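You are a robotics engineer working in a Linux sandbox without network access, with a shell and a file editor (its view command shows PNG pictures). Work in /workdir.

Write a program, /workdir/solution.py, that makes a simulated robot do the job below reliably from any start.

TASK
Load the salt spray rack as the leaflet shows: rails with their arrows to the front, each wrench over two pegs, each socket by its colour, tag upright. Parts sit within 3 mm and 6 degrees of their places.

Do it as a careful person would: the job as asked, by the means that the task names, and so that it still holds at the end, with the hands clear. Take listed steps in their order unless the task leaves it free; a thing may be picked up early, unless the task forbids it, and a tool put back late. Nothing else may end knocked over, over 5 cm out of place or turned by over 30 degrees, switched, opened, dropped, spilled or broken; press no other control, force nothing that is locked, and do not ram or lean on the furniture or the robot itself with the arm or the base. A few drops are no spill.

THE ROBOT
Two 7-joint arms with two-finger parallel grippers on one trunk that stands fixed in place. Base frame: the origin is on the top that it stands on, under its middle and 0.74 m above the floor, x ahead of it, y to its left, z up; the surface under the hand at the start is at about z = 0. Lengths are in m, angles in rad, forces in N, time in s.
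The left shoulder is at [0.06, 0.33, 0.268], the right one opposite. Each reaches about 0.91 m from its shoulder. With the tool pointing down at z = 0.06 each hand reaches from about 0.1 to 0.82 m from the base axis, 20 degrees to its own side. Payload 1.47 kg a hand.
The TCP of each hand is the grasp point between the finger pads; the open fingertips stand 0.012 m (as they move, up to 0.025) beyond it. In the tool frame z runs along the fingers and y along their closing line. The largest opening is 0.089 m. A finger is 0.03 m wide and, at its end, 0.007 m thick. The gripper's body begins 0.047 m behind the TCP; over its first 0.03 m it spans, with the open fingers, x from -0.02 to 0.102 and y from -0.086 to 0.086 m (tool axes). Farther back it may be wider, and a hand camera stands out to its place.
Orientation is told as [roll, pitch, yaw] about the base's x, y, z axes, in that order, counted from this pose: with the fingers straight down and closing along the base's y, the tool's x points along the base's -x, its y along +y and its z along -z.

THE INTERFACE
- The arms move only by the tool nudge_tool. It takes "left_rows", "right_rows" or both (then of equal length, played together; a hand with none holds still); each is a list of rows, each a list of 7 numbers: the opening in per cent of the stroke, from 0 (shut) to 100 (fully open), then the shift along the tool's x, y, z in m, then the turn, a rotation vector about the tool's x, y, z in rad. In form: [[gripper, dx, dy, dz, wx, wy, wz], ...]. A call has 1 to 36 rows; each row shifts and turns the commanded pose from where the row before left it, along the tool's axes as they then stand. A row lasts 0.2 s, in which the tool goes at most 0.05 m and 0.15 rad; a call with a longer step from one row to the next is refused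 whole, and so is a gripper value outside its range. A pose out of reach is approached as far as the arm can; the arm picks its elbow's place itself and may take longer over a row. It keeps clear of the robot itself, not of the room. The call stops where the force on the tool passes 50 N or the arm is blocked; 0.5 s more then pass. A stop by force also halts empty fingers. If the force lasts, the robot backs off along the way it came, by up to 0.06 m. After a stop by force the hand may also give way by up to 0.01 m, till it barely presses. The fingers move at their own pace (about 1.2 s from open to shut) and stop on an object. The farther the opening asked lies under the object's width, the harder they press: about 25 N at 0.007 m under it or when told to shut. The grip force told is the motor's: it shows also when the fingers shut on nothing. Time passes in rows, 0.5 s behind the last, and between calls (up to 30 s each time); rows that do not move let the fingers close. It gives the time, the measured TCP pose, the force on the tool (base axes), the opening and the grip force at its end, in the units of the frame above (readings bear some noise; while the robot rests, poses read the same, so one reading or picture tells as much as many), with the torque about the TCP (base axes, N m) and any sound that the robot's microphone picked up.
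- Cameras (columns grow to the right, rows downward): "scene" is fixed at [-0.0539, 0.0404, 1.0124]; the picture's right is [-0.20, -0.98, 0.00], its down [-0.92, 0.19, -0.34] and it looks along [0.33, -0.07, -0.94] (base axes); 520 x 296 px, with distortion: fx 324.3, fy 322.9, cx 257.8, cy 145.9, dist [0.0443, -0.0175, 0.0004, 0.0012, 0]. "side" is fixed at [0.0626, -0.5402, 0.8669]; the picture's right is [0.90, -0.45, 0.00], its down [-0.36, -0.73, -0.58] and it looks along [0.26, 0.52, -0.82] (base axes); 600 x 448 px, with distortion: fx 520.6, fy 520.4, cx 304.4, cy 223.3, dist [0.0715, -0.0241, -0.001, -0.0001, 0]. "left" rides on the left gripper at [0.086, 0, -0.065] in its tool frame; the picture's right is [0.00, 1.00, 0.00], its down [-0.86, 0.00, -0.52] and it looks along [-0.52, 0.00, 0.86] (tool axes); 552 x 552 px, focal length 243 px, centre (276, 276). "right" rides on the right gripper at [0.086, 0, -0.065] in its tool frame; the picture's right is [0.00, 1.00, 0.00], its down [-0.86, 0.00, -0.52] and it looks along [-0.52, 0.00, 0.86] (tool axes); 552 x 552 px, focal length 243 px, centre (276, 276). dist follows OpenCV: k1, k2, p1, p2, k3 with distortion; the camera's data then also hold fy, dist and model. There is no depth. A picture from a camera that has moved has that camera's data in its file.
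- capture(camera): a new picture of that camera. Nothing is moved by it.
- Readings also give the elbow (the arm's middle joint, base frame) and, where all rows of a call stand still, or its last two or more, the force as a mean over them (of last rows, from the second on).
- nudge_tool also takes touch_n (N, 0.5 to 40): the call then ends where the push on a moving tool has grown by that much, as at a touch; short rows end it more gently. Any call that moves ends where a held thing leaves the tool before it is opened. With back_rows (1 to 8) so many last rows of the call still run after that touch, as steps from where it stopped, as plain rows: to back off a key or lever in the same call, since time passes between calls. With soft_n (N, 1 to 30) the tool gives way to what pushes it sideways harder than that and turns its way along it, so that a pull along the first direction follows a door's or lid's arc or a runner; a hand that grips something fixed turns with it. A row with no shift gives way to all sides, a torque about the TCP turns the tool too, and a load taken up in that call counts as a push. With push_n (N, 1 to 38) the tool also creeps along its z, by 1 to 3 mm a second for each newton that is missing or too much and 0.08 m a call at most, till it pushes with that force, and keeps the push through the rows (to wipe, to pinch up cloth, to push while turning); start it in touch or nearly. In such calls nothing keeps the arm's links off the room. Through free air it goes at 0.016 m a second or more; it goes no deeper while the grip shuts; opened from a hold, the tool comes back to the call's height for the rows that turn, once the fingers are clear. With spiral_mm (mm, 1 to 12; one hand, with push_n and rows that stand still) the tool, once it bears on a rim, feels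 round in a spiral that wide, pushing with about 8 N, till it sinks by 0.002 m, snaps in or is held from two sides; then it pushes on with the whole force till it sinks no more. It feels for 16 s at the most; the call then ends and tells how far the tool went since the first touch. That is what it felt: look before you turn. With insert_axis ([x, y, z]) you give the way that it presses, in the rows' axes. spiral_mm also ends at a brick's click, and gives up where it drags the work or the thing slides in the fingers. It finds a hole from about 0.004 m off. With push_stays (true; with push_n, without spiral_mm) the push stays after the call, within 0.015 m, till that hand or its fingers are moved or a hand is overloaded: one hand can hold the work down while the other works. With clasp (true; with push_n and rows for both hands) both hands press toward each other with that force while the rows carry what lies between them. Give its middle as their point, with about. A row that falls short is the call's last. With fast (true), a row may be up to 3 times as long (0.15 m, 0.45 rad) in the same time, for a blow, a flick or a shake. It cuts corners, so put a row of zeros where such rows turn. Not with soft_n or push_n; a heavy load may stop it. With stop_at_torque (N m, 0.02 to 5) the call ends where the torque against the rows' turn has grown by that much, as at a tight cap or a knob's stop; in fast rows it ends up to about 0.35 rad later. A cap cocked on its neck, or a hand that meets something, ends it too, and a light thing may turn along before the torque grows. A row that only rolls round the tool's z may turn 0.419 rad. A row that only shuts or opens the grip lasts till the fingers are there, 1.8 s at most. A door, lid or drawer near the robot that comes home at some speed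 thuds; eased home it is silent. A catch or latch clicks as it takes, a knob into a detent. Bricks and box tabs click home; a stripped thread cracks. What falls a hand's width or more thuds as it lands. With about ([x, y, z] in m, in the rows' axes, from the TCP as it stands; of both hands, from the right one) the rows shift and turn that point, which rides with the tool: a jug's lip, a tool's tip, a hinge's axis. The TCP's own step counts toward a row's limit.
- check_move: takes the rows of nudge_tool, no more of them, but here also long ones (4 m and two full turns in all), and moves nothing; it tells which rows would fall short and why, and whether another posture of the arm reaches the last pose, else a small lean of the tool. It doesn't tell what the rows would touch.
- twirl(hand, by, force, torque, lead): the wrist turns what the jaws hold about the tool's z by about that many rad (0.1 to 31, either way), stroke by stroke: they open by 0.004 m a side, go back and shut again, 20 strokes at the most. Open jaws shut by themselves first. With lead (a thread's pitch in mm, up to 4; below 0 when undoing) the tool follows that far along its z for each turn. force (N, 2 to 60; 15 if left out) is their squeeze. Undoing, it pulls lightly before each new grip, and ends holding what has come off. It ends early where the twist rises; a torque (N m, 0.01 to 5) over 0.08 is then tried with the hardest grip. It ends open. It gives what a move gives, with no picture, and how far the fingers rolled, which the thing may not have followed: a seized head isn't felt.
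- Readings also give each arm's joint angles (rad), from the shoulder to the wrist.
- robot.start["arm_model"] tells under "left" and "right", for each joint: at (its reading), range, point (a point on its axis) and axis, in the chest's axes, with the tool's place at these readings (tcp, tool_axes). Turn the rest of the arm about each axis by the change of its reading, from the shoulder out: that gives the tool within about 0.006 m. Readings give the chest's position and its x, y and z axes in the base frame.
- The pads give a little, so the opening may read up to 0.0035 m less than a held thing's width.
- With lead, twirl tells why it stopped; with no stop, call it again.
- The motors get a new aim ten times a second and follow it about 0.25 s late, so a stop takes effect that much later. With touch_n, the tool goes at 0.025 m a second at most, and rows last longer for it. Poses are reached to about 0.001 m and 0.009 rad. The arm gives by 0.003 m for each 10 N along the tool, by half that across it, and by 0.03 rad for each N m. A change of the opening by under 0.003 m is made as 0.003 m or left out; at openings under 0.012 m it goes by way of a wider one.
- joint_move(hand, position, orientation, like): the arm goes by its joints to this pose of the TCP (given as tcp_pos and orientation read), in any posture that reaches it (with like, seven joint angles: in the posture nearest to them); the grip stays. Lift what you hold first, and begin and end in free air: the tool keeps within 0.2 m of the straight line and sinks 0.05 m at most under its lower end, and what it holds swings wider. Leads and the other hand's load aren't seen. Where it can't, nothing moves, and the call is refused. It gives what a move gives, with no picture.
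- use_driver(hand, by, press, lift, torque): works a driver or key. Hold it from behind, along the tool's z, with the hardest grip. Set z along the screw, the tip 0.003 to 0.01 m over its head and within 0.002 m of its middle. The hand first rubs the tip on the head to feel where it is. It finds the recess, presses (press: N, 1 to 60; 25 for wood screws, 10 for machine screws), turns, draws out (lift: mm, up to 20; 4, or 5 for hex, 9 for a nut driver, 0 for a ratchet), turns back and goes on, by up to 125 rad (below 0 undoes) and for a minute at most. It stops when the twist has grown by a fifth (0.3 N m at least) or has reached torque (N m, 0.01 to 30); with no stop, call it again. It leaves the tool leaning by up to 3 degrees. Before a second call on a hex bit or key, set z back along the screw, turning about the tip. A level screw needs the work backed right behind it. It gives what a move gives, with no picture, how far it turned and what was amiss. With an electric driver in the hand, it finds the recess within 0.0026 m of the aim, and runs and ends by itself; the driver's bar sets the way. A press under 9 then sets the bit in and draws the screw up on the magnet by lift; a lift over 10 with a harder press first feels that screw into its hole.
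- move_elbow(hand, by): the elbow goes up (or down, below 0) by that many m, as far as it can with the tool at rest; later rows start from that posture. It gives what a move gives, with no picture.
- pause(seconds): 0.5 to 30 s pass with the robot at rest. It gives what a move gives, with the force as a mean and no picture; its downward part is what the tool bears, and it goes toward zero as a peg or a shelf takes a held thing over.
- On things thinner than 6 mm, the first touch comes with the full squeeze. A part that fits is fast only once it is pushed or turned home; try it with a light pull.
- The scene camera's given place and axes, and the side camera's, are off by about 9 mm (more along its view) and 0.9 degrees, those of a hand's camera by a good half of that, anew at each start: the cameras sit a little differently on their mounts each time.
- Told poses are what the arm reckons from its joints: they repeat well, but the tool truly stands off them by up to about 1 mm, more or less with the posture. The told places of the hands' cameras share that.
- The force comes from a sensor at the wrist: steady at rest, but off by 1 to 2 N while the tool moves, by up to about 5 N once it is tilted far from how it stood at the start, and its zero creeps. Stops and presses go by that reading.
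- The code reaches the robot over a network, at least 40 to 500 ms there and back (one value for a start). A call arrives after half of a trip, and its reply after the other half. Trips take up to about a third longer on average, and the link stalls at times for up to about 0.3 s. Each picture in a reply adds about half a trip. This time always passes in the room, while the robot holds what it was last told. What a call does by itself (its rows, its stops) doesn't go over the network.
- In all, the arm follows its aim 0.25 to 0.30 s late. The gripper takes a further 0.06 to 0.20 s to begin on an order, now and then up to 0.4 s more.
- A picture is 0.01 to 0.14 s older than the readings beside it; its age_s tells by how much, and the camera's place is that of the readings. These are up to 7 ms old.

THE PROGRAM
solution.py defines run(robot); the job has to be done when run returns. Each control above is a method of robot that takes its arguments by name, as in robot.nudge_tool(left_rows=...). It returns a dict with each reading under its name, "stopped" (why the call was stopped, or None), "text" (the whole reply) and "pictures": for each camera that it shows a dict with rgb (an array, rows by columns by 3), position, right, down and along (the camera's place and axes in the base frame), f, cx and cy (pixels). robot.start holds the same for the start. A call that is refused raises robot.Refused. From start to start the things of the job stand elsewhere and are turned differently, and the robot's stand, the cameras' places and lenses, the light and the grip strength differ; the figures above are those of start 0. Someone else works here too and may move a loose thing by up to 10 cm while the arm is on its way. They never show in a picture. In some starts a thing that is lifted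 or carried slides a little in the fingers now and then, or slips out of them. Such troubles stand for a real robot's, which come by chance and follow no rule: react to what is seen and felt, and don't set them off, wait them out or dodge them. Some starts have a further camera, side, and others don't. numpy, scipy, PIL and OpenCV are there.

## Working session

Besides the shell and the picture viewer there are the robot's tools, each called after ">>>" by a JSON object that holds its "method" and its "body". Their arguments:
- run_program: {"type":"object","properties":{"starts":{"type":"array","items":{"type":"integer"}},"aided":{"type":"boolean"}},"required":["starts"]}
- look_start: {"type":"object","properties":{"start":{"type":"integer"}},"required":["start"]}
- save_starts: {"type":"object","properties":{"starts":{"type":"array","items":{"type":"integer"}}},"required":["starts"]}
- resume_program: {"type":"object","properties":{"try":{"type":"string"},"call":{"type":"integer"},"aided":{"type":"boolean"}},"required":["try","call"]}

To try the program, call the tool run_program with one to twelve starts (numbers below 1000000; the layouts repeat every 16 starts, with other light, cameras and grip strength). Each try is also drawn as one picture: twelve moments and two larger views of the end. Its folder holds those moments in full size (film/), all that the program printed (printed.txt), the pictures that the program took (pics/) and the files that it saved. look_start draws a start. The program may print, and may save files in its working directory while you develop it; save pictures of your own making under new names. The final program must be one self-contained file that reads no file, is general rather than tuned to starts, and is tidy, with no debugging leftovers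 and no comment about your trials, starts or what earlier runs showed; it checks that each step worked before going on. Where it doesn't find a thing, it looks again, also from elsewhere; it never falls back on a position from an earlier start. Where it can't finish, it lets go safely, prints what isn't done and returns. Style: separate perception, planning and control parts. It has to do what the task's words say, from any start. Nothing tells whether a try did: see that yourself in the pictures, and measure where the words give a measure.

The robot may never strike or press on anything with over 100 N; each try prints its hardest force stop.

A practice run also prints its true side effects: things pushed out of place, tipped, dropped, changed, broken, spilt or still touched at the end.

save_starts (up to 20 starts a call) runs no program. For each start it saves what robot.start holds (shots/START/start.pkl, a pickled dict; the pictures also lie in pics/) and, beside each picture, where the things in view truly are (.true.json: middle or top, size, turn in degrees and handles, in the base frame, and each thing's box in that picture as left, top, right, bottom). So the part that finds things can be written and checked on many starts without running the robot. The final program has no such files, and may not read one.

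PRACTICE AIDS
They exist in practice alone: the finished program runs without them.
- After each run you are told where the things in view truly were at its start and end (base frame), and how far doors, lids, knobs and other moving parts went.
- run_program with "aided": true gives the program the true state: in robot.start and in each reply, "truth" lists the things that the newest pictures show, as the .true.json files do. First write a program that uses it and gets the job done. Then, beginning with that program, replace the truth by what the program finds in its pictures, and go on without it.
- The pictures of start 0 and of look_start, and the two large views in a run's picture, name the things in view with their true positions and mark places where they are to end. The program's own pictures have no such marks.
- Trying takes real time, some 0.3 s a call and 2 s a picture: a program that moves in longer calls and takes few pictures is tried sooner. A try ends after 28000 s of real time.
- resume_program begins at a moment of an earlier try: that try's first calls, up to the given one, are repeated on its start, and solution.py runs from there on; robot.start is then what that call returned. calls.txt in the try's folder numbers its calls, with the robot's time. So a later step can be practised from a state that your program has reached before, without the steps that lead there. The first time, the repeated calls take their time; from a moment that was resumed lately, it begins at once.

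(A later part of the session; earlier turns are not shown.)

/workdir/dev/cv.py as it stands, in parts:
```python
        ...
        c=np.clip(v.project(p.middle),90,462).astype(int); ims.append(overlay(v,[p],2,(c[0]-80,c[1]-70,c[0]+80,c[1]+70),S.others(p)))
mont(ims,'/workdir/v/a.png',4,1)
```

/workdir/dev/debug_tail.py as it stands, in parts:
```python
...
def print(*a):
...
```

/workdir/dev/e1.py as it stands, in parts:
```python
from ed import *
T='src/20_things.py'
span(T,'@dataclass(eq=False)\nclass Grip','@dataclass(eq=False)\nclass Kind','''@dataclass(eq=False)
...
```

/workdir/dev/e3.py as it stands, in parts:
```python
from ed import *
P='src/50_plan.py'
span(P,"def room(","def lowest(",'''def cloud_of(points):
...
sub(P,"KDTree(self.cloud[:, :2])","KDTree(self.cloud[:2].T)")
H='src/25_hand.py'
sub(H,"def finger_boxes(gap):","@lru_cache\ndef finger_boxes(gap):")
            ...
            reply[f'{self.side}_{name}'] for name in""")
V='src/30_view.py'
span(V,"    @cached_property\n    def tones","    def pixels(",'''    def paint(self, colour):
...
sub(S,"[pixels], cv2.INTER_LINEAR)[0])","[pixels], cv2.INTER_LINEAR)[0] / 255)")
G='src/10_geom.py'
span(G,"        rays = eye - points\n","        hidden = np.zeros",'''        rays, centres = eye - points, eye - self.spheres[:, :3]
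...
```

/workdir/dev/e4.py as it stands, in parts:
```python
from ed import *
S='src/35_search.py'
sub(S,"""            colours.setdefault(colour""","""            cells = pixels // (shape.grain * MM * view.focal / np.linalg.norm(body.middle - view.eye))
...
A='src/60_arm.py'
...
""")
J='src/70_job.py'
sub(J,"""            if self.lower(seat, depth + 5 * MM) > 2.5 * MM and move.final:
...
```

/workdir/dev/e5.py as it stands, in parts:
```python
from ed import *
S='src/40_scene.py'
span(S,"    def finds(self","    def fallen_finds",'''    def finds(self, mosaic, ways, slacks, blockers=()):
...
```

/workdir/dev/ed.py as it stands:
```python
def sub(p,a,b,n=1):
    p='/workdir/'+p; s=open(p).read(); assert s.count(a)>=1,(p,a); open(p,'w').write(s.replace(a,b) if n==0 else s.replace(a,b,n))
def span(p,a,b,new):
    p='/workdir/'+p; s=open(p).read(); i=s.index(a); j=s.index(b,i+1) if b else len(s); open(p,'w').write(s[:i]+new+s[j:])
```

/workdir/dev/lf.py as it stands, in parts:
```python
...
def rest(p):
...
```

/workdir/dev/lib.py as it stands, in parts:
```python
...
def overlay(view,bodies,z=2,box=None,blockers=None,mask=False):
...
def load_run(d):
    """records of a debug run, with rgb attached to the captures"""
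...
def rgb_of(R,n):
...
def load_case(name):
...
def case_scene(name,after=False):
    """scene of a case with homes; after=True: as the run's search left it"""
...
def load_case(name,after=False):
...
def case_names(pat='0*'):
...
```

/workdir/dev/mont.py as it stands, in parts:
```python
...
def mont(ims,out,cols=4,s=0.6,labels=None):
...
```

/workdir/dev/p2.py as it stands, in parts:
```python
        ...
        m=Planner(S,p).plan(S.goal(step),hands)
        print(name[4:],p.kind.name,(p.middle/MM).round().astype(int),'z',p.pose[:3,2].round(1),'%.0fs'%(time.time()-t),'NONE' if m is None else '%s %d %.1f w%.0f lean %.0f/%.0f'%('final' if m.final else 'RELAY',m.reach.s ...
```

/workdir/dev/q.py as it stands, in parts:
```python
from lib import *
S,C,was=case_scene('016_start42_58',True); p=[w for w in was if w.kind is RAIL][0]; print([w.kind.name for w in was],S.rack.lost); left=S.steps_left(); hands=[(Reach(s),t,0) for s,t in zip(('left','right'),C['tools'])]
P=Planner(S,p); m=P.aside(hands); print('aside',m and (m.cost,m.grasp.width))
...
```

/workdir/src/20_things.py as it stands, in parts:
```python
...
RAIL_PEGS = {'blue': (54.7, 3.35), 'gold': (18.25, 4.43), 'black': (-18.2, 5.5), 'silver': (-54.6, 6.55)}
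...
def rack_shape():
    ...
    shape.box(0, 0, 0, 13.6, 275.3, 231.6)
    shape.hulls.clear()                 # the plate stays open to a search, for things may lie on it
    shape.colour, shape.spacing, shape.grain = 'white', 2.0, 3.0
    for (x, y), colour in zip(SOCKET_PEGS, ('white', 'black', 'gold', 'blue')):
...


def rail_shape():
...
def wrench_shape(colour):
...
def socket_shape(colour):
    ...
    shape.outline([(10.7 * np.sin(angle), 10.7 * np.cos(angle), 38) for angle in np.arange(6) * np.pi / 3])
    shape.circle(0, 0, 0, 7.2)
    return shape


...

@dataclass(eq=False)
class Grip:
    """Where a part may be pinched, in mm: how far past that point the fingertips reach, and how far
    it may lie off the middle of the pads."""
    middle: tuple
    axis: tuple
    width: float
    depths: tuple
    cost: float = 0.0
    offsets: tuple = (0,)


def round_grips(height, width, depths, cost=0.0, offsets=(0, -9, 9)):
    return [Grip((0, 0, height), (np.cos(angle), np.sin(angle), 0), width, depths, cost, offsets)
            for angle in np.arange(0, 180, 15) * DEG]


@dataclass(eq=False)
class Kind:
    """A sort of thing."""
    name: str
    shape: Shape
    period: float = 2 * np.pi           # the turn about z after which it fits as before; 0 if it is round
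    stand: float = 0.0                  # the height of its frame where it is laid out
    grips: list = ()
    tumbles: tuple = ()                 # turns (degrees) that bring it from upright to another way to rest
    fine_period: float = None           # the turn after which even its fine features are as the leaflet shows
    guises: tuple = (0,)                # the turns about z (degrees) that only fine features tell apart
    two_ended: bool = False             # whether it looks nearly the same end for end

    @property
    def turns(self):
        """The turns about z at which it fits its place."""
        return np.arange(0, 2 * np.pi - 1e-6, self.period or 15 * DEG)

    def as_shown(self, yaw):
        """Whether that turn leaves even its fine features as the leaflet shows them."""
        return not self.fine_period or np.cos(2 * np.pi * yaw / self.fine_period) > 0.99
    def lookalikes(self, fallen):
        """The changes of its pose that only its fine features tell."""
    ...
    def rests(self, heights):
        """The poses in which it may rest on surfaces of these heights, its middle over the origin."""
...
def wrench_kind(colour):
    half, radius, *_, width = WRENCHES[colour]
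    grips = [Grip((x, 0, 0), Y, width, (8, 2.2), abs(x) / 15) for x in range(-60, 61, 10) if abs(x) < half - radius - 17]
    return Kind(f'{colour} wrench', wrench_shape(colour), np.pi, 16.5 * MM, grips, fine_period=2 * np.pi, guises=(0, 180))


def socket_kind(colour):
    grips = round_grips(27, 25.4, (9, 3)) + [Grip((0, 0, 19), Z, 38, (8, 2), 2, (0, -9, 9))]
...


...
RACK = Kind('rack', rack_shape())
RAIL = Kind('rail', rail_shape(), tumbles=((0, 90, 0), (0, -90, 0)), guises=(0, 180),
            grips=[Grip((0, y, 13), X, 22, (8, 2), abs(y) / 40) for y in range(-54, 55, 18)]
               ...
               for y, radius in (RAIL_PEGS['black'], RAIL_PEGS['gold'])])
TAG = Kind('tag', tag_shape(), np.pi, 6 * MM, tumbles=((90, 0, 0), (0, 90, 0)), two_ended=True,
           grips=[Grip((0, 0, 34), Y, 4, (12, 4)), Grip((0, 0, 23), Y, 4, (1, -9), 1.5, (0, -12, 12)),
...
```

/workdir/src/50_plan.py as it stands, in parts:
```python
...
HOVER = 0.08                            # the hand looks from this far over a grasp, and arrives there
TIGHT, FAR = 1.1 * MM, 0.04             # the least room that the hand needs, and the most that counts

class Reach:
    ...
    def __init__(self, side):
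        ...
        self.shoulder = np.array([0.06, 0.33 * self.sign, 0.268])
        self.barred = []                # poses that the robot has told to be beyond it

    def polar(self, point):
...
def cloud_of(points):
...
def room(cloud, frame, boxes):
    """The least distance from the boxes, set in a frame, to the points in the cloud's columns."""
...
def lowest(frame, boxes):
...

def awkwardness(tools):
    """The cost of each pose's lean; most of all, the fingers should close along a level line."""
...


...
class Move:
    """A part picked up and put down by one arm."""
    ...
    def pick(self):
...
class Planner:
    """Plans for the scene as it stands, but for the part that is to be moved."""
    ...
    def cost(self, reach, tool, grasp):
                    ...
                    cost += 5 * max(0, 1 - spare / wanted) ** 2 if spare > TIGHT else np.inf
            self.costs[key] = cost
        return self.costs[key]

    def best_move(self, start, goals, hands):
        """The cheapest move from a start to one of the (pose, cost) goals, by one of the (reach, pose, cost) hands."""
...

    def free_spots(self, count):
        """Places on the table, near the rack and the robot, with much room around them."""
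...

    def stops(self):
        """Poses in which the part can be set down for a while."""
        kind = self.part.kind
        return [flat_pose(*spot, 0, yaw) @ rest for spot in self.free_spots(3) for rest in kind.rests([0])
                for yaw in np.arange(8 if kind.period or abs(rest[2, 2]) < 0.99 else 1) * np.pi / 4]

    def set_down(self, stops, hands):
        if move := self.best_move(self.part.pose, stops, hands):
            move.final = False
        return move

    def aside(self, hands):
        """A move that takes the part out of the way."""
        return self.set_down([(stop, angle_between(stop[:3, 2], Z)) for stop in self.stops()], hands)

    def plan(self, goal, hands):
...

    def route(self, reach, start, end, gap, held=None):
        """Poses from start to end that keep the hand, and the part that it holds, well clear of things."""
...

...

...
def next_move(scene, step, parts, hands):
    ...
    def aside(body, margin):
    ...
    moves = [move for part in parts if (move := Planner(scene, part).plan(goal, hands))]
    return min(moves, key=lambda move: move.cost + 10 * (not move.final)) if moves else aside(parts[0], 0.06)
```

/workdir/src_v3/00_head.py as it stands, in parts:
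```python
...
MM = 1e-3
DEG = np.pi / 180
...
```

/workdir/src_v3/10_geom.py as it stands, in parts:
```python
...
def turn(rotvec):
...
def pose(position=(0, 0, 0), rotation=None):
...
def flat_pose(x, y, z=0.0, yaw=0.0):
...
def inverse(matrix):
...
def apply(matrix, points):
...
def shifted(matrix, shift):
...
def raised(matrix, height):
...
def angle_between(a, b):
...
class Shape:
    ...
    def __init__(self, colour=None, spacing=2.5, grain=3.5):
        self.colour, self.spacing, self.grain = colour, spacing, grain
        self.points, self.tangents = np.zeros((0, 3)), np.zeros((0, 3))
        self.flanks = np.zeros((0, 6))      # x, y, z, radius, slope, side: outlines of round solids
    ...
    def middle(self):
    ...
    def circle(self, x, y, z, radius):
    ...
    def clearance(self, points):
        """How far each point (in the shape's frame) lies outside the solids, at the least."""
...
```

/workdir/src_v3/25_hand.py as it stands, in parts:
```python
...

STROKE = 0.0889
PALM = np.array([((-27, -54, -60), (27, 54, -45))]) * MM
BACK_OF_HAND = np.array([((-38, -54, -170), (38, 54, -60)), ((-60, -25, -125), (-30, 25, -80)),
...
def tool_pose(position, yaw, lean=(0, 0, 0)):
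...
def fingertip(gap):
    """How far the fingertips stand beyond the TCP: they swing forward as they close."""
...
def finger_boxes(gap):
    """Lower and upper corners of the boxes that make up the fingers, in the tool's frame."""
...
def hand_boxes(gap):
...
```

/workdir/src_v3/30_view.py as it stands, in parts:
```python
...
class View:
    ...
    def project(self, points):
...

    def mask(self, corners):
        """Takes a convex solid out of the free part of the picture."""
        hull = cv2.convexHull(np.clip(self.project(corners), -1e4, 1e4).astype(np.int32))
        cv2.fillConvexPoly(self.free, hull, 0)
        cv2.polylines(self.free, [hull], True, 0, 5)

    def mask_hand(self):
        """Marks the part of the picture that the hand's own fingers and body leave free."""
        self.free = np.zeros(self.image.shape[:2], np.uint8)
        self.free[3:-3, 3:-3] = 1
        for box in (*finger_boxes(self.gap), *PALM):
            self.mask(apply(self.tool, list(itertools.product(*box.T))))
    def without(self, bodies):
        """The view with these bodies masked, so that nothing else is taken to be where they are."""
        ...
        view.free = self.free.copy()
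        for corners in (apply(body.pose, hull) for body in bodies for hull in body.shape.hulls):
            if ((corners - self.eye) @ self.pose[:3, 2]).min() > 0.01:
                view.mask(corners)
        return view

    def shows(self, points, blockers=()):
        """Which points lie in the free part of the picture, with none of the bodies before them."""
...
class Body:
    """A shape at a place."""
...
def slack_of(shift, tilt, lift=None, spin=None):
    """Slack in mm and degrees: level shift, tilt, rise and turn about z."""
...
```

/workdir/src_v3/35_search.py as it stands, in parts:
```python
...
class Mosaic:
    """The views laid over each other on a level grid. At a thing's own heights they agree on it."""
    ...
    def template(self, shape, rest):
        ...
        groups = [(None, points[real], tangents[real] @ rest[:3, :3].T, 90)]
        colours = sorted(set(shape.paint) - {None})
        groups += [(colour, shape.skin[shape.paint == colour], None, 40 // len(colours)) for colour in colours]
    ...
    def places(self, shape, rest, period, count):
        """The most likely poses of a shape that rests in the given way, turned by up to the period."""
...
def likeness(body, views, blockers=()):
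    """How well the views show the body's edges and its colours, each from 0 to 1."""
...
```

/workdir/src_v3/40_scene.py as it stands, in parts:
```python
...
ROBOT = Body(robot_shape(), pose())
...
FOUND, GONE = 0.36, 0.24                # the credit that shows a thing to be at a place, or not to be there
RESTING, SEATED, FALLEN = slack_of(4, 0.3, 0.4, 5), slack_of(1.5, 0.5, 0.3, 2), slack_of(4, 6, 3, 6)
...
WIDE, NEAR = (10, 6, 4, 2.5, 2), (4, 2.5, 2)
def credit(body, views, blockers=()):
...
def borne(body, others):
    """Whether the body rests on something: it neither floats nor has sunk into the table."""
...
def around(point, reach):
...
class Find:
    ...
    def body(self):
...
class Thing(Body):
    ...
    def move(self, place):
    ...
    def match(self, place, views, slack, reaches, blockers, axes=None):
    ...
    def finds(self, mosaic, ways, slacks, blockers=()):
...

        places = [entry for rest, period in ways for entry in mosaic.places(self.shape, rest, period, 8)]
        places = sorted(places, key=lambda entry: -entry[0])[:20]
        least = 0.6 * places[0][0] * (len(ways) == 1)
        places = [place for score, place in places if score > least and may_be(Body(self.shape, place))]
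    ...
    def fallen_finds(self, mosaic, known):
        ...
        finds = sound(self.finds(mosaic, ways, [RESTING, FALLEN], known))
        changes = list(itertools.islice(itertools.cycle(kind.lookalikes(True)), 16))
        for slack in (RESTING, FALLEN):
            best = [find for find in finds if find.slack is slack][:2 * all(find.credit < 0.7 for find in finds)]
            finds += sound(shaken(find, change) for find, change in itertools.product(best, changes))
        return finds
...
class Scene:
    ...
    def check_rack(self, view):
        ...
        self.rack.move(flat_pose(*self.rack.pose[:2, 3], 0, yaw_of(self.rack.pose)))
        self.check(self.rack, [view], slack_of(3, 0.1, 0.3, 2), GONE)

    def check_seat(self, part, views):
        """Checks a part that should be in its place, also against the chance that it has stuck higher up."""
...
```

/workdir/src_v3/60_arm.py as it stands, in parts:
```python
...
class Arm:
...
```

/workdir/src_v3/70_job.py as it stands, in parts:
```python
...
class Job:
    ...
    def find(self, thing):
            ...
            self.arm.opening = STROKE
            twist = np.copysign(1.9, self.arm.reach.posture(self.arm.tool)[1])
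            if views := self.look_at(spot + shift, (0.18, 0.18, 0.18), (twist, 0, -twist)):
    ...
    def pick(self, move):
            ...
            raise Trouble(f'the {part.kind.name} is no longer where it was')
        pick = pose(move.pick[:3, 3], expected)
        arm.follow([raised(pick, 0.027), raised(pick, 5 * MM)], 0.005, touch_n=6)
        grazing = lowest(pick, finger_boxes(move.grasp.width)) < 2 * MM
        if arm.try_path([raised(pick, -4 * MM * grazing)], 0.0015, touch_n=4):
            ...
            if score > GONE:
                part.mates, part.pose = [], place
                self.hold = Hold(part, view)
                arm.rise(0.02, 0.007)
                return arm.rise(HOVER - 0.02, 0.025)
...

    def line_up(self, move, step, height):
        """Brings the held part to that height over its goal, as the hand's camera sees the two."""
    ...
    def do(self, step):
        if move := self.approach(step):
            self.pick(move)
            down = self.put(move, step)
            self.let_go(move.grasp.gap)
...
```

```bash
cd /workdir/dev && python3 - <<'E'
from ed import *
span('src/20_things.py',"RAIL = Kind(","TAG = Kind",'''RAIL = Kind('rail', rail_shape(), tumbles=((0, 90, 0), (0, -90, 0), (90, 0, 0), (-90, 0, 0)), guises=(0, 180),
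            grips=[Grip((0, y, 13), X, 22, (8, 2), abs(y) / 40) for y in range(-54, 55, 18)]
            + [Grip((0, y, 18), Z, 36, (9, 6), 2 + abs(y) / 40, (0, -7, 7)) for y, _ in RAIL_PEGS.values()])
''')
span('src/50_plan.py',"@dataclass(eq=False)\nclass Grasp","def awkwardness",'''@dataclass(eq=False)
class Grasp:
    tool: np.ndarray                    # in the part's frame
    width: float                        # 0 if the fingertips only press on the part
    gap: float                          # the opening with which the fingers come and go
    cost: float = 0.0


@cache
def skin_of(kind):
    return cloud_of(kind.shape.skin[::2])


@cache
def grasps_of(kind):
    grasps = []
    for grip, sign, pitch in itertools.product(kind.grips, (1, -1), np.arange(0, 360, 15) * DEG):
        y, width = sign * np.array(grip.axis, float), grip.width * MM
        z = turn(y * pitch) @ (X if y[2] else -Z)
        centred = pose(np.multiply(grip.middle, MM), np.c_[np.cross(y, z), y, z])
        for (rank, depth), offset in itertools.product(enumerate(grip.depths), grip.offsets):
            tool = centred @ pose((offset * MM, 0, depth * MM - fingertip(width)))
            if room(skin_of(kind), tool, hand_boxes(width + 6 * MM)) > 2 * MM:
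                cost = grip.cost + 0.8 * rank + abs(offset) / 10
                grasps += [Grasp(tool, width, max(width + spare * MM, 13 * MM), cost + extra)
                           for spare, extra in ((13, 0), (6.5, 0.8))]
    return grasps


@lru_cache(20000)
def clears(kind, grasp, up):
    """Whether the open hand gets past the part itself as it comes and goes along `up`, in the tool's axes."""
    return all(room(skin_of(kind), grasp.tool @ pose(np.multiply(up, height)), hand_boxes(grasp.gap)) > 1.8 * MM
               for height in (7 * MM, 15 * MM, 30 * MM))


''')
sub('src/50_plan.py','''            self.costs[key] = cost
        return self.costs[key]
''','''            self.costs[key] = cost
        clear = self.costs[key] < np.inf and clears(self.part.kind, grasp, tuple(tool[2, :3].round(2)))
        return self.costs[key] if clear else np.inf
''')
sub('src/50_plan.py','''    def route(self''','''    def drag(self, hands):
        """A move in which the fingertips press on the part and draw it out into the open."""
        part, skin = self.part, self.part.skin[::2]
        under = skin[np.linalg.norm((skin - part.middle)[:, :2], axis=1) < 8 * MM]
        top = np.r_[part.middle[:2], under[:, 2].max(initial=part.middle[2]) + fingertip(13 * MM)]
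        beside = KDTree(self.cloud[:, self.cloud[2] > skin[:, 2].min() + 2.5 * MM].T)
        moves = []
        for heading in np.arange(0, 360, 15) * DEG:
            shift = DRAG * np.array([np.cos(heading), np.sin(heading), 0])
            spare = np.array([beside.query(skin + share * shift)[0].min() for share in (0, 0.15, 0.3, 0.5, 0.75, 1)])
            hindrance = 2000 * np.maximum(min(spare[0], 3 * MM) - spare, 0).sum() - 300 * min(spare[-1], 0.02)
            for (reach, _, extra), yaw, lean in itertools.product(hands, np.arange(4) * np.pi / 2, (0, 25 * DEG)):
                azimuth = reach.polar(top)[1]
                tool = tool_pose(top, heading + yaw, lean * np.array([-np.sin(azimuth), np.cos(azimuth), 0]))
                tip = apply(tool, (0, 0, fingertip(13 * MM)))
                tool = shifted(tool, (*(top - tip)[:2], top[2] - fingertip(13 * MM) + 2 * MM - lowest(tool, finger_boxes(13 * MM))))
                grasp = Grasp(inverse(part.pose) @ tool, 0, 13 * MM)
                cost = hindrance + extra + 3 * lean + sum(self.cost(reach, shifted(tool, share * shift), grasp) for share in (0, 0.5, 1))
                moves.append(Move(reach, part, grasp, shifted(part.pose, shift), cost, False))
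        return min((move for move in moves if move.cost < np.inf), key=lambda move: move.cost, default=None)

    def route(self''')
sub('src/50_plan.py',"TIGHT, FAR =","DRAG = 0.04                             # how far a part is drawn out of a corner\nTIGHT, FAR =")
sub('src/50_plan.py',"    return min(moves, key=lambda move: move.cost + 10 * (not move.final)) if moves else aside(parts[0], 0.06)",
"""    if moves:
        return min(moves, key=lambda move: move.cost + 10 * (not move.final))
    return aside(parts[0], 0.06) or Planner(scene, parts[0]).drag(hands)""")
sub('dev/p2.py',"        print(name[4:]","        if m is None and (m:=Planner(S,p).drag(hands)): print('drag',(m.goal-p.pose)[:2,3]/MM)\n        print(name[4:]")
E
OMP_NUM_THREADS=1 python3 p2.py 36_569 36_639 36_736 40_393 40_498 41_376 41_496 41_543 42_58 42_102 42_311 45_301 45_492 45_541
```

```text
start36_569 tag [535 242   2] z [ 0.7  0.7 -0. ] 0s final 1 14.3 w36 lean 45/45
start36_639 tube [ 79 195  15] z [-0.5  0.9  0. ] 7s RELAY 1 10.8 w30 lean 30/30
start36_736 gold wrench [317 -59  45] z [-0.1 -0.   1. ] 0s final -1 2.3 w10 lean 4/0
drag [-28.284 -28.284]
start36_736 tag [355 -47  37] z [-1.  -0.1 -0.1] 1s RELAY 1 -0.8 w0 lean 25/25
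start40_393 blue socket [390 -17  25] z [-0.6 -0.8 -0. ] 3s NONE
start40_498 tube [104 225  15] z [0.8 0.6 0. ] 6s RELAY 1 12.5 w75 lean 30/30
drag [-34.641  20.   ]
start41_376 tag [346 298   6] z [-1.  -0.1 -0. ] 1s RELAY 1 -4.3 w0 lean 0/0
start41_496 funnel [184 334  18] z [-0.3  0.8  0.5] 7s RELAY -1 14.2 w56 lean 60/59
start41_543 funnel [173 328  18] z [-0.5  0.7  0.5] 6s RELAY 1 16.0 w56 lean 31/31
drag [-20.     34.641]
start42_58 rail [394 264  11] z [-0.2 -1.   0. ] 1s RELAY 1 -4.7 w0 lean 0/0
start42_102 black socket [211 358  12] z [-0.5  0.9  0. ] 0s final 1 22.8 w25 lean 44/45
start42_311 black socket [210 358  11] z [-0.5  0.9 -0. ] 3s RELAY 1 14.2 w38 lean 30/30
start45_301 silver socket [219  66  12] z [-0.1 -1.   0. ] 0s final -1 9.7 w25 lean 44/45
start45_301 blue socket [216  23  19] z [-0. -0.  1.] 0s final 1 0.6 w25 lean 0/0
start45_492 tag [425 209  30] z [ 0.3 -0.9 -0.3] 0s final -1 11.7 w4 lean 50/60
start45_541 tube [-31 151  15] z [-0.8 -0.6  0. ] 0s final 1 15.0 w30 lean 45/45
```

```bash
cd /workdir/dev && python3 - <<'E'
from ed import *
span('src/50_plan.py',"    def drag(self","    def route(self",'''    def drag(self, hands):
        """A move in which the shut fingertips press on the part and draw it out into the open."""
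        part, skin, moves = self.part, self.part.skin[::2], []
        top = skin[np.linalg.norm((skin - part.middle)[:, :2], axis=1) < 15 * MM, 2].max() + 2 * MM
        beside = KDTree(self.cloud[:, self.cloud[2] > skin[:, 2].min() + 2.5 * MM].T)
        for heading in np.arange(0, 360, 15) * DEG:
            way = turn(heading * Z) @ X
            spare = np.array([beside.query(skin + length * way)[0].min() for length in np.linspace(0, DRAG, 9)])
            hindrance = 2000 * np.maximum(min(spare[0], 3 * MM) - spare, 0).sum() - 300 * min(spare[-1], 0.02)
            for (reach, _, extra), quarter, lean, ahead in itertools.product(hands, range(4), (0, 0.4), (0, 9 * MM)):
                tool = tool_pose(part.middle, heading + quarter * np.pi / 2, lean * turn(reach.polar(part.middle)[1] * Z) @ Y)
                tool = tool @ pose((0, 0, -fingertip(SHUT)))
                tool = shifted(tool, ahead * way + (top - lowest(tool, finger_boxes(SHUT))) * Z)
                grasp = Grasp(inverse(part.pose) @ tool, 0, SHUT)
                cost = sum(self.cost(reach, shifted(tool, share * DRAG * way), grasp) for share in (0, 0.5, 1))
                cost += hindrance + extra + 8 * lean + 300 * ahead
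                moves.append(Move(reach, part, grasp, shifted(part.pose, DRAG * way), cost, False))
        return min((move for move in moves if move.cost < np.inf), key=lambda move: move.cost, default=None)

''')
sub('src/25_hand.py',"STROKE = 0.0889\n","STROKE, SHUT = 0.0889, 0.003\n")
span('src/50_plan.py',"    def free_spots","    def set_down",'''    def stops(self):
        """Poses in which the part can be set down for a while: near the rack, with much room around."""
        kind, clutter = self.part.kind, KDTree(self.cloud[:2].T)
        spots = np.array(list(itertools.product(np.arange(0.15, 0.6, 0.025), np.arange(-0.45, 0.55, 0.025))))
        worth = (np.minimum(clutter.query(spots)[0], kind.shape.radius + 0.06)
                 - 0.08 * np.linalg.norm(spots - self.rack.pose[:2, 3], axis=1))
        stops = []
        for _ in range(4):
            spot = spots[worth.argmax()]
            worth[np.linalg.norm(spots - spot, axis=1) < 0.15] = -1
            stops += [flat_pose(*spot, 0, yaw) @ rest for rest in kind.rests([0])
                      for yaw in np.arange(8 if kind.period or abs(rest[2, 2]) < 0.99 else 1) * np.pi / 4]
        return [stop for stop in stops if clutter.query(apply(stop, kind.shape.skin[::9])[:, :2])[0].min() > 0.015]

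''')
E
OMP_NUM_THREADS=1 python3 p2.py 36_639 36_736 40_393 40_498 41_376 41_496 41_543 42_58 42_311
```

```text
start36_639 tube [ 79 195  15] z [-0.5  0.9  0. ] 8s RELAY 1 10.7 w30 lean 30/30
start36_736 gold wrench [317 -59  45] z [-0.1 -0.   1. ] 0s final -1 2.3 w10 lean 4/0
drag [-28.284 -28.284]
start36_736 tag [355 -47  37] z [-1.  -0.1 -0.1] 4s RELAY -1 -1.0 w0 lean 0/0
drag [-34.641 -20.   ]
start40_393 blue socket [390 -17  25] z [-0.6 -0.8 -0. ] 5s RELAY -1 12.1 w0 lean 23/23
start40_498 tube [104 225  15] z [0.8 0.6 0. ] 8s RELAY 1 12.5 w75 lean 30/30
drag [-34.641  20.   ]
start41_376 tag [346 298   6] z [-1.  -0.1 -0. ] 2s RELAY 1 -4.6 w0 lean 0/0
start41_496 funnel [184 334  18] z [-0.3  0.8  0.5] 6s RELAY -1 14.1 w56 lean 60/59
start41_543 funnel [173 328  18] z [-0.5  0.7  0.5] 5s RELAY 1 16.0 w56 lean 31/31
start42_58 rail [394 264  11] z [-0.2 -1.   0. ] 9s RELAY 1 44.5 w36 lean 45/45
start42_311 black socket [210 358  11] z [-0.5  0.9 -0. ] 5s RELAY 1 14.0 w38 lean 30/30
```

```bash
cd /workdir/dev && python3 - <<'E'
from ed import *
sub('src/70_job.py','''    def line_up(self''','''    def drag(self, move):
        """Presses the shut fingertips on the part and draws it along."""
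        arm, move.part.lost = self.arm, True
        arm.follow([raised(move.pick, HOVER * 0.9), raised(move.pick, 5 * MM)], 0.005, touch_n=6)
        arm.try_path([raised(move.pick, -8 * MM)], 0.0015, touch_n=4)
        arm.try_path([shifted(arm.aim, (*(move.goal - move.part.pose)[:2, 3], -MM))], 0.004, touch_n=15)
        arm.rise(HOVER, 0.015)

    def line_up(self''')
sub('src/70_job.py','''        if move := self.approach(step):
            self.pick(move)
''','''        move = self.approach(step)
        if move and not move.grasp.width:
            self.drag(move)
        elif move:
            self.pick(move)
''')
sub('src/70_job.py','''        pick = pose(move.pick[:3, 3], expected)
''','''        pick = pose(move.pick[:3, 3], expected)
        arm.reach.barred.append(pick)   # until it has worked
''')
sub('src/70_job.py','''                part.mates, part.pose = [], place
''','''                part.mates, part.pose = [], place
                arm.reach.barred.pop()
''')
sub('src/50_plan.py',"# poses that the robot has told to be beyond it","# poses that have proved to be of no use")
from lib import *
R=load_run('016_start42'); mont([rgb_of(R,n) for n in (517,519)],'/workdir/v/a.png',2,1)
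E
```

```text
(no output)
```

View /workdir/v/a.png

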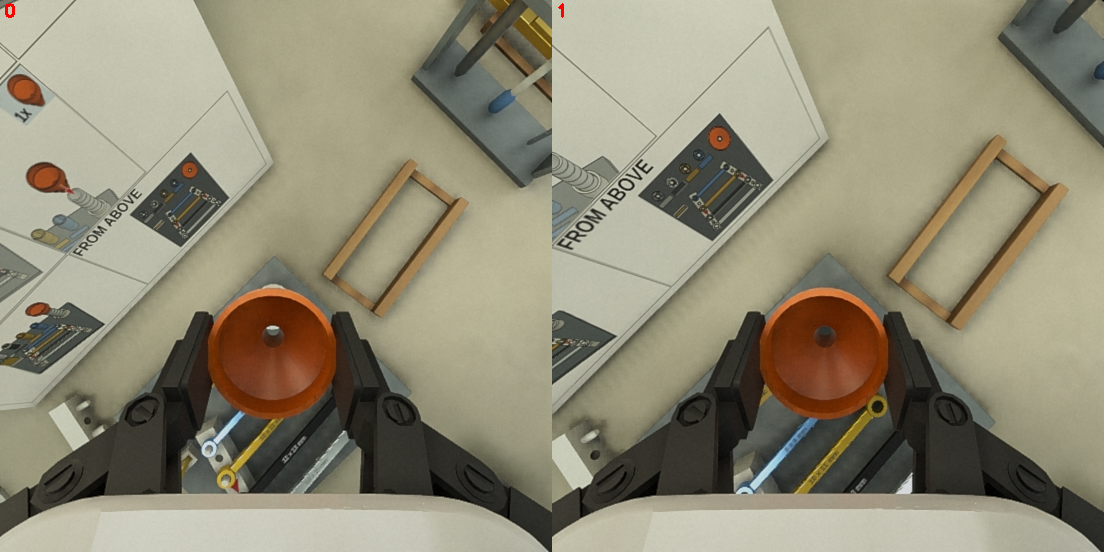

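```bash
cd /workdir/dev && python3 - <<'E'
from ed import *
sub('src/40_scene.py','''slack_of(3, 0.1, 0.3, 2), GONE)
''','''slack_of(3, 0.1, 0.3, 2), GONE)
        self.rack.lost &= view.shows(self.rack.skin[::4], self.others(self.rack)).mean() > 0.15
''')
from lib import *
ims=[]
for name,pt,r in (('016_start36_248',(305,-10,49),130),('016_start40_256',(287,175,12),65)):
    S,views,area=load_case(name); print([t.kind.name for t in S.was],area, [t.pose[:3,3] for t in S.was])
    for v in views[:3]:
        c=np.clip(v.project(np.array(pt)*MM),r,552-r).astype(int); im=overlay(v.without([b for b in S.others() if b is ROBOT or not b.lost]),[],1,(c[0]-r,c[1]-r,c[0]+r,c[1]+r),mask=False); ims.append(cv2.resize(im,(390,390),interpolation=cv2.INTER_CUBIC))
mont(ims,'/workdir/v/a.png',3,1)
E
```

```text
['tag holder', 'silver wrench'] [[ 0.07  -0.214]
 [ 0.51   0.226]] [array([ 0.49 ,  0.231, -0.   ]), array([0.29 , 0.006, 0.14 ])]
['tag holder', 'silver socket', 'blue socket'] [[ 0.009 -0.071]
 [ 0.449  0.369]] [array([ 0.46 ,  0.298, -0.001]), array([0.227, 0.15 , 0.102]), array([ 0.27 ,  0.205, -0.001])]
```

View /workdir/v/a.png

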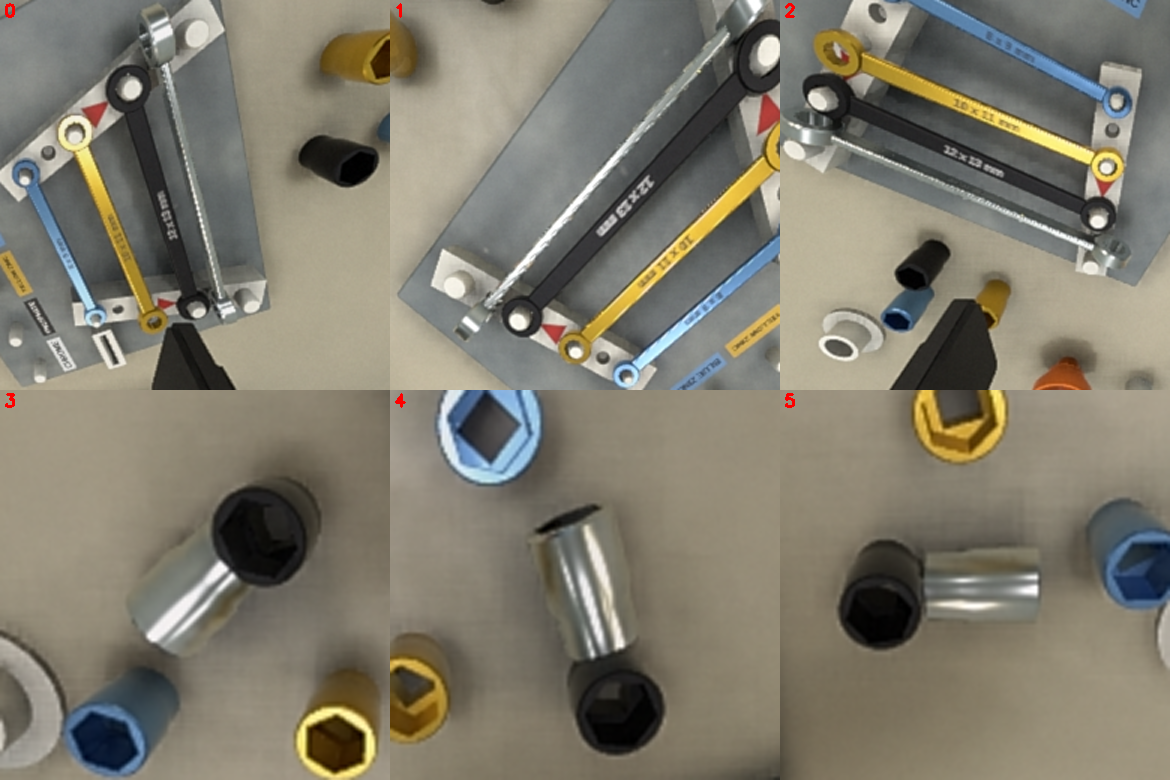

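```bash
cd /workdir/dev && cat > q.py <<'E'
from lib import *
S,views,area=load_case('016_start40_256'); p=S.was[1]; known=[b for b in S.others(p) if b is ROBOT or not b.lost]
mv=[v.without(known) for v in views]
rest=list(p.kind.rests([0]))[1]; F=[]
for yaw in np.arange(0,360,15)*DEG:
    c,T=p.match(flat_pose(0.287,0.175,0,yaw)@rest,views,RESTING,WIDE[1:],known); F.append((c,T))
F.sort(key=lambda f:-f[0])
for c,T in F[:4]: b=Body(p.shape,T); print(round(c,2),(b.middle/MM).round(1),T[:3,2].round(2),np.round(likeness(b,views,known),2),np.round(likeness(b,mv,known),2),[round(credit(b,[v],known),2) for v in views])
b=Body(p.shape,F[0][1])
mo=Mosaic(mv,area,2.5*MM)
for sc,T in mo.places(p.shape,rest,2*np.pi,6): print(round(sc,2),(Body(p.shape,T).middle/MM).round(),T[:3,2].round(1))
ims=[cv2.resize(overlay(v,[b],5,'auto',known),(300,300)) for v in views]
S,views,area=load_case('016_start45_301',True); p=[t for t in S.was if 'silver' in t.kind.name][0]; print(likeness(p,views,S.others(p)))
ims+=[cv2.resize(overlay(v,[p],5,'auto',S.others(p)),(300,300)) for v in views]
mont(ims,'/workdir/v/a.png',3,1)
E
OMP_NUM_THREADS=1 python3 q.py
```

```text
0.57 [286.8 175.5  11.3] [0.02 1.   0.  ] [0.57 0.94] [0.58 0.93] [np.float64(0.44), np.float64(0.6), np.float64(0.48)]
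0.57 [286.9 175.5  11.3] [0.02 1.   0.  ] [0.57 0.94] [0.58 0.94] [np.float64(0.44), np.float64(0.6), np.float64(0.47)]
0.56 [286.9 175.4  11.5] [0. 1. 0.] [0.56 0.93] [0.57 0.93] [np.float64(0.43), np.float64(0.6), np.float64(0.43)]
0.48 [287.  175.5  12. ] [-0.1 -1.  -0. ] [0.48 0.93] [0.45 0.93] [np.float64(0.35), np.float64(0.47), np.float64(0.48)]
0.65 [264. 174.  13.] [1.  0.1 0. ]
0.63 [316.  72.  13.] [0. 1. 0.]
0.63 [299.  72.  13.] [0. 1. 0.]
0.62 [299. 184.  13.] [-1.  0.  0.]
0.62 [399. 119.  13.] [ 0. -1.  0.]
0.61 [201. 239.  13.] [-0.1  1.   0. ]
(np.float64(0.4909601710645157), np.float64(0.9709106284023045))
```

View /workdir/v/a.png

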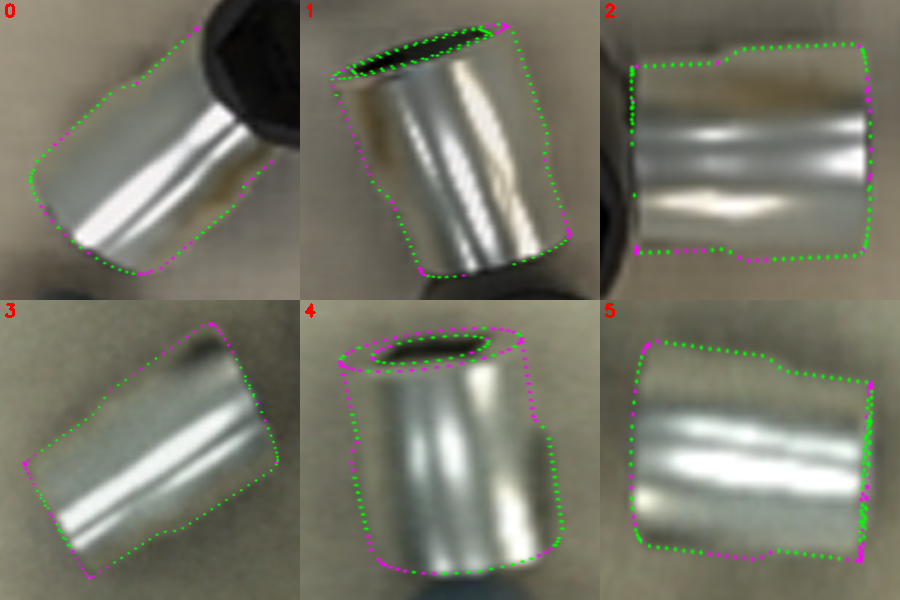

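```bash
cd /workdir/dev && python3 - <<'E'
from ed import *
sub('src/35_search.py','''        colours = sorted(set''','''        if shape.mirrors and abs(rest[2, 2]) < 0.1:
            crest = shape.skin[shape.skin @ rest[2, :3] > 9.5 * MM]
            groups.append((None, crest, np.broadcast_to(rest[:3, 2], crest.shape), 40))
        colours = sorted(set''')
sub('src/10_geom.py',"        self.points, self.tangents = np.zeros","        self.mirrors = False                # whether, lying, it shows the lamps as streaks along its z\n        self.points, self.tangents = np.zeros")
sub('src/20_things.py',"    shape.circle(0, 0, 0, 7.2)\n","    shape.circle(0, 0, 0, 7.2)\n    shape.mirrors = colour == 'silver'\n")
span('src/30_view.py',"        for corners in (apply(body.pose, hull)","        return view",'''        for corners in (apply(body.pose, hull) for body in bodies for hull in body.shape.hulls):
            view.mask(corners)
''')
span('src/30_view.py',"    def mask(self","    def mask_hand",'''    def mask(self, corners):
        """Takes a convex solid, as far as it lies before the camera, out of the free part of the picture."""
        depths = (corners - self.eye) @ self.pose[:3, 2] - 0.01
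        cuts = [(corners[a] * depths[b] - corners[b] * depths[a]) / (depths[b] - depths[a])
                for a, b in itertools.product(np.flatnonzero(depths <= 0), np.flatnonzero(depths > 0))]
        if depths.max() > 0:
            hull = cv2.convexHull(self.project(np.vstack([corners[depths > 0], *cuts])).astype(np.int32))
            cv2.fillConvexPoly(self.free, hull, 0)
            cv2.polylines(self.free, [hull], True, 0, 5)

''')
span('src/20_things.py',"    grips = [Grip((x, 0, 0), Y","def socket_kind",'''    spots = [x for x in range(-60, 61, 10) if abs(x) < half - radius - 17]
    grips = [Grip((x, 0, 0), axis, across, (8, 2.2), abs(x) / 15) for x in spots for axis, across in ((Y, width), (Z, 5))]
    return Kind(f'{colour} wrench', wrench_shape(colour), np.pi, 16.5 * MM, grips, tumbles=((90, 0, 0), (57, 0, 0)),
                fine_period=2 * np.pi, guises=(0, 180))


''')
sub('src/50_plan.py',"    return aside(parts[0], 0.06) or Planner(scene, parts[0]).drag(hands)","    planner = Planner(scene, parts[0])\n    return aside(parts[0], 0.03) or planner.aside(hands) or planner.drag(hands)")
E
cat > t4.py <<'E'
from lib import *
names=[n if n[0]=='0' else '016_start'+n for n in sys.argv[1:]] or case_names()
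for name in names:
    S,views,area=load_case(name); A=case_scene(name,True)[0] if name[:3]>'015' else None
    lost=[p for p in (S.rack,*S.parts) if p.lost]; t=time.time(); S.search(lost,views,area,True); t=time.time()-t
    for p in lost:
        old=A and (A.rack,*A.parts)[(S.rack,*S.parts).index(p)]
        same='' if old is None else 'same' if (old.lost and p.lost) or (not old.lost and not p.lost and np.linalg.norm(old.middle-p.middle)<0.004 and angle_between(old.pose[:3,2],p.pose[:3,2])<0.3) else 'DIFF(was %s)'%('lost' if old.lost else (old.middle/MM).round())
        if p.lost: print(name[4:],p.kind.name,'LOST',same); continue
        print(name[4:],'%.0fs'%t,p.kind.name,(p.middle/MM).round(),p.pose[:3,2].round(2),'F' if p.slack is FALLEN else 'R','%.2f'%credit(p,views,S.others(p,*p.mates)),same,flush=True)
E
OMP_NUM_THREADS=1 python3 t4.py 36_248 36_265 36_385 40_256 40_273 40_281 45_301 41_518 41_535
```

```text
start36_248 silver wrench LOST same
start36_265 34s silver wrench [460. -67.  10.] [1.   0.09 0.01] R 0.45 DIFF(was lost)
start36_385 30s silver wrench [459. -56.  12.] [-1.   -0.1  -0.01] R 0.48 DIFF(was [ 530. -228.   19.])
start40_256 6s silver socket [287. 175.  10.] [0.02 1.   0.01] R 0.60 DIFF(was lost)
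start40_256 6s blue socket [274. 224.  18.] [ 0.01 -0.    1.  ] R 0.80 same
start40_273 11s silver socket [287. 176.  12.] [-0.    1.    0.01] R 0.59 DIFF(was [ 509. -254.   26.])
start40_281 silver socket LOST DIFF(was [ 490. -119.   43.])
start45_301 6s silver socket [219.  66.  12.] [-0.06 -1.    0.01] R 0.49 same
start45_301 6s blue socket [216.  23.  19.] [-0. -0.  1.] R 0.72 same
start41_518 funnel LOST same
start41_535 funnel LOST same
```

```bash
cd /workdir/dev && cat > q.py <<'E'
from lib import *
S,views,area=load_case('016_start36_248'); p=S.was[1]; known=[b for b in S.others(p) if b is ROBOT or not b.lost]
mv=[v.without(known) for v in views]; F=[]
for yaw in (6,186):
  for tilt in (60,75,90,105,120):
    c,T=p.match(flat_pose(0.305,-0.01,0.049,yaw*DEG+np.pi/2)@pose((0,0,0),turn(X*tilt*DEG)),views,FALLEN,WIDE,known); F.append((c,T))
    c,T=p.match(flat_pose(0.305,-0.01,0.049,yaw*DEG)@pose((0,0,0),turn(X*tilt*DEG)),views,FALLEN,WIDE,known); F.append((c,T))
F.sort(key=lambda f:-f[0])
for c,T in F[:3]: b=Body(p.shape,T); print(round(c,2),(b.middle/MM).round(1),T[:3,0].round(2),T[:3,2].round(2),np.round(likeness(b,views,known),2),np.round(likeness(b,mv,known),2),borne(b,known))
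b=Body(p.shape,F[0][1]); ims=[cv2.resize(overlay(v,[b],3,'auto',known),(300,300)) for v in views[:2]]
mo=Mosaic(mv,area,2.5*MM)
for rest in list(p.kind.rests([0.028,0.042]))[1::3]:
  for sc,T in mo.places(p.shape,rest,2*np.pi,3): print(round(sc,2),(Body(p.shape,T).middle/MM).round(),T[:3,2].round(1))
S,views,area=load_case('016_start36_265'); p=S.was[1]; known=[b for b in S.others(p) if b is ROBOT or not b.lost]; print([(t.kind.name,t.lost) for t in S.furniture])
c,T=p.match(flat_pose(0.46,-0.067,0.011,95*DEG)@pose((0,0,0),turn(X*90*DEG)),views,RESTING,NEAR,known); b=Body(p.shape,T); print(c)
vs=sorted(views,key=lambda v:-credit(b,[v],known))[:2]; ims+=[cv2.resize(overlay(v,[b],3,'auto',known),(300,300)) for v in vs]
S,views,area=load_case('016_start41_518'); known=[b for b in S.others() if b is ROBOT or not b.lost]
for v in views[:3]: ims.append(cv2.resize(overlay(v,[ROBOT],1),(300,300))); 
mont(ims,'/workdir/v/a.png',4,1)
E
OMP_NUM_THREADS=1 python3 q.py
```

```text
0.57 [306.  -10.2  48.3] [-1.  -0.1 -0. ] [-0.1   0.99  0.04] [0.57 0.95] [0.57 0.99] True
0.57 [306.  -10.3  48.4] [-1.   -0.1  -0.01] [-0.1   0.99  0.04] [0.57 0.95] [0.57 0.99] True
0.57 [306.  -10.2  48.2] [-1.   -0.1  -0.01] [-0.1   0.99  0.05] [0.57 0.95] [0.57 1.  ] True
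0.72 [183. -89.  40.] [1. 0. 0.]
0.66 [280.  26.  40.] [ 0. -1.  0.]
0.64 [ 313. -186.   40.] [-0.1  1.   0. ]
0.65 [270. -14.  55.] [-0.1  1.   0. ]
0.65 [255. -14.  55.] [ 0.1 -1.   0. ]
0.65 [350.  -6.  55.] [-0.1  1.   0. ]
[('leaflet', False), ('instrument stand', False), ('funnel holder', False), ('wrench rest', False)]
0.45202389538134713
```

View /workdir/v/a.png

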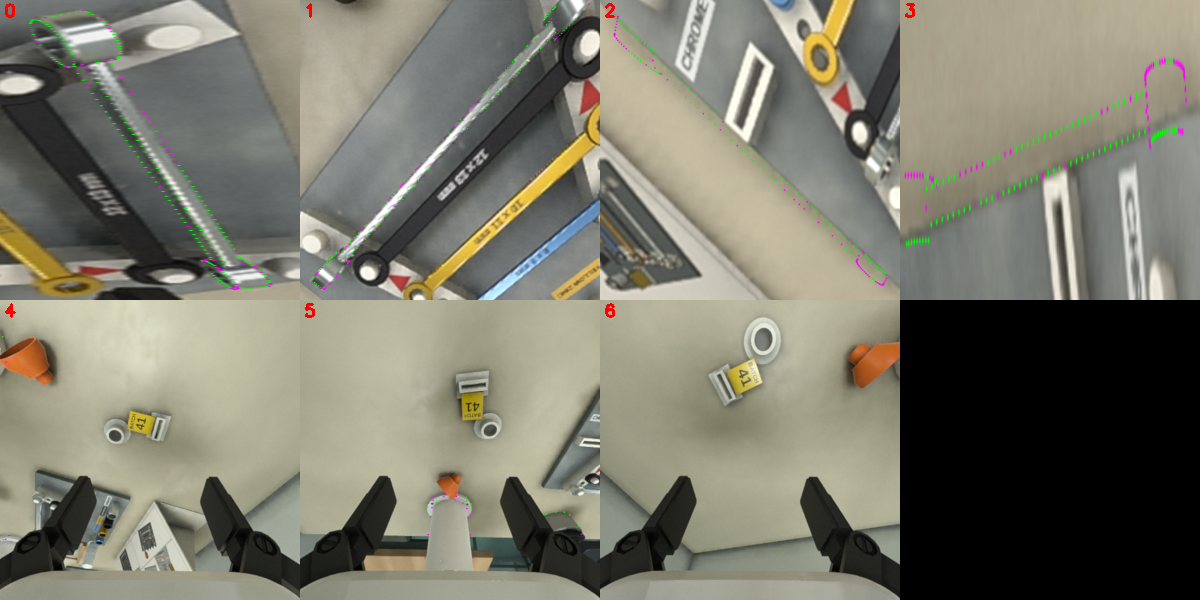

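```bash
cd /workdir/dev && python3 - <<'E'
from ed import *
sub('src/20_things.py','''    shape.hulls.clear()                 # the plate stays open to a search, for things may lie on it
''','''    plate = shape.hulls.pop()           # only its sides are closed to a search, for things may lie on it
    shape.hulls += [plate[[k, (k + 1) % 4, k + 4, (k + 1) % 4 + 4]] for k in range(4)]
''')
sub('src/40_scene.py','''        places = [entry for rest, period in ways for entry in mosaic.places(self.shape, rest, period, 8)]
        places = sorted(places, key=lambda entry: -entry[0])[:20]
''','''        places = [(score - 0.04 * rank * (len(ways) > 1), place) for rest, period in ways
                  for rank, (score, place) in enumerate(mosaic.places(self.shape, rest, period, 8))]
        places = sorted(places, key=lambda entry: -entry[0])[:12 + 2 * len(ways)]
''')
sub('src/40_scene.py','''        changes = list(itertools.islice(itertools.cycle(kind.lookalikes(True)), 16))
''','''        changes = list(itertools.islice(itertools.cycle(kind.lookalikes(True)), 16))
        if np.ptp(self.shape.corners[:, 0]) > 0.1:      # a wrench may have been caught anywhere along its shaft
            changes += [pose(slide * X) for slide in np.linspace(-0.06, 0.06, 16)]
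''')
sub('src/70_job.py',"twist = np.copysign(1.9, self","twist = np.copysign(1.9 if self.arm.reach.polar(spot)[0] > 0.24 else 0.8, self")
E
cat > q.py <<'E'
from lib import *
S,views,area=load_case('016_start41_518'); p=S.parts[-1]; known=[b for b in S.others(p) if b is ROBOT or not b.lost]
T=case_scene('016_start41_543',True)[0].parts[-1].pose; c,T=p.match(T,views,FALLEN,NEAR,known); b=Body(p.shape,T); print(c,b.middle,T[:3,2],likeness(b,views,known),ROBOT.shape.clearance(b.skin[::5]).min(),borne(b,known))
mo=Mosaic([v.without([k for k in known if 'orange' in k.shape.paint]) for v in views],area,2.5*MM)
for rest in list(p.kind.rests([0])):
  for sc,T in mo.places(p.shape,rest,2*np.pi,3): b=Body(p.shape,T); print(round(sc,2),(b.middle/MM).round(),T[:3,2].round(1),round(ROBOT.shape.clearance(b.skin[::5]).min()/MM),np.round(likeness(b,views,known),2))
E
OMP_NUM_THREADS=1 python3 q.py & OMP_NUM_THREADS=1 python3 t4.py 36_248 36_265 36_385 41_518; wait
```

```text
0.7034396859277654 [0.172 0.328 0.017] [-0.542  0.708  0.453] (np.float64(0.7034396859277654), np.float64(0.9676516046913355)) 0.01456400344983183 False
0.52 [177. 338.  23.] [0. 0. 1.] 27 [0.14 0.54]
0.49 [194. 328.  23.] [0. 0. 1.] 44 [0.15 0.22]
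0.37 [137. 348.  23.] [0. 0. 1.] 2 [0.17 0.45]
0.68 [169. 331.  20.] [0.9 0.1 0.5] 24 [0.18 0.4 ]
0.34 [352. 298.  20.] [0.8 0.3 0.5] 203 [0.2 0. ]
0.32 [402. 308.  20.] [-0.9 -0.2  0.5] 239 [0.21 0.  ]
0.62 [169. 331.  23.] [-0. -0. -1.] 18 [0.15 0.69]
0.39 [309. 266.  23.] [ 0.  0. -1.] 168 [0.21 0.  ]
0.37 [347. 306.  23.] [ 0. -0. -1.] 192 [0.14 0.  ]
start36_248 16s silver wrench [306. -10.  47.] [-0.1   0.99  0.03] R 0.57 DIFF(was lost)
start36_265 39s silver wrench [305. -11.  50.] [-0.09  1.   -0.  ] R 0.48 DIFF(was lost)
start36_385 40s silver wrench [306. -11.  51.] [-0.09  0.98 -0.16] F 0.48 DIFF(was [ 530. -228.   19.])
start41_518 funnel LOST same
```

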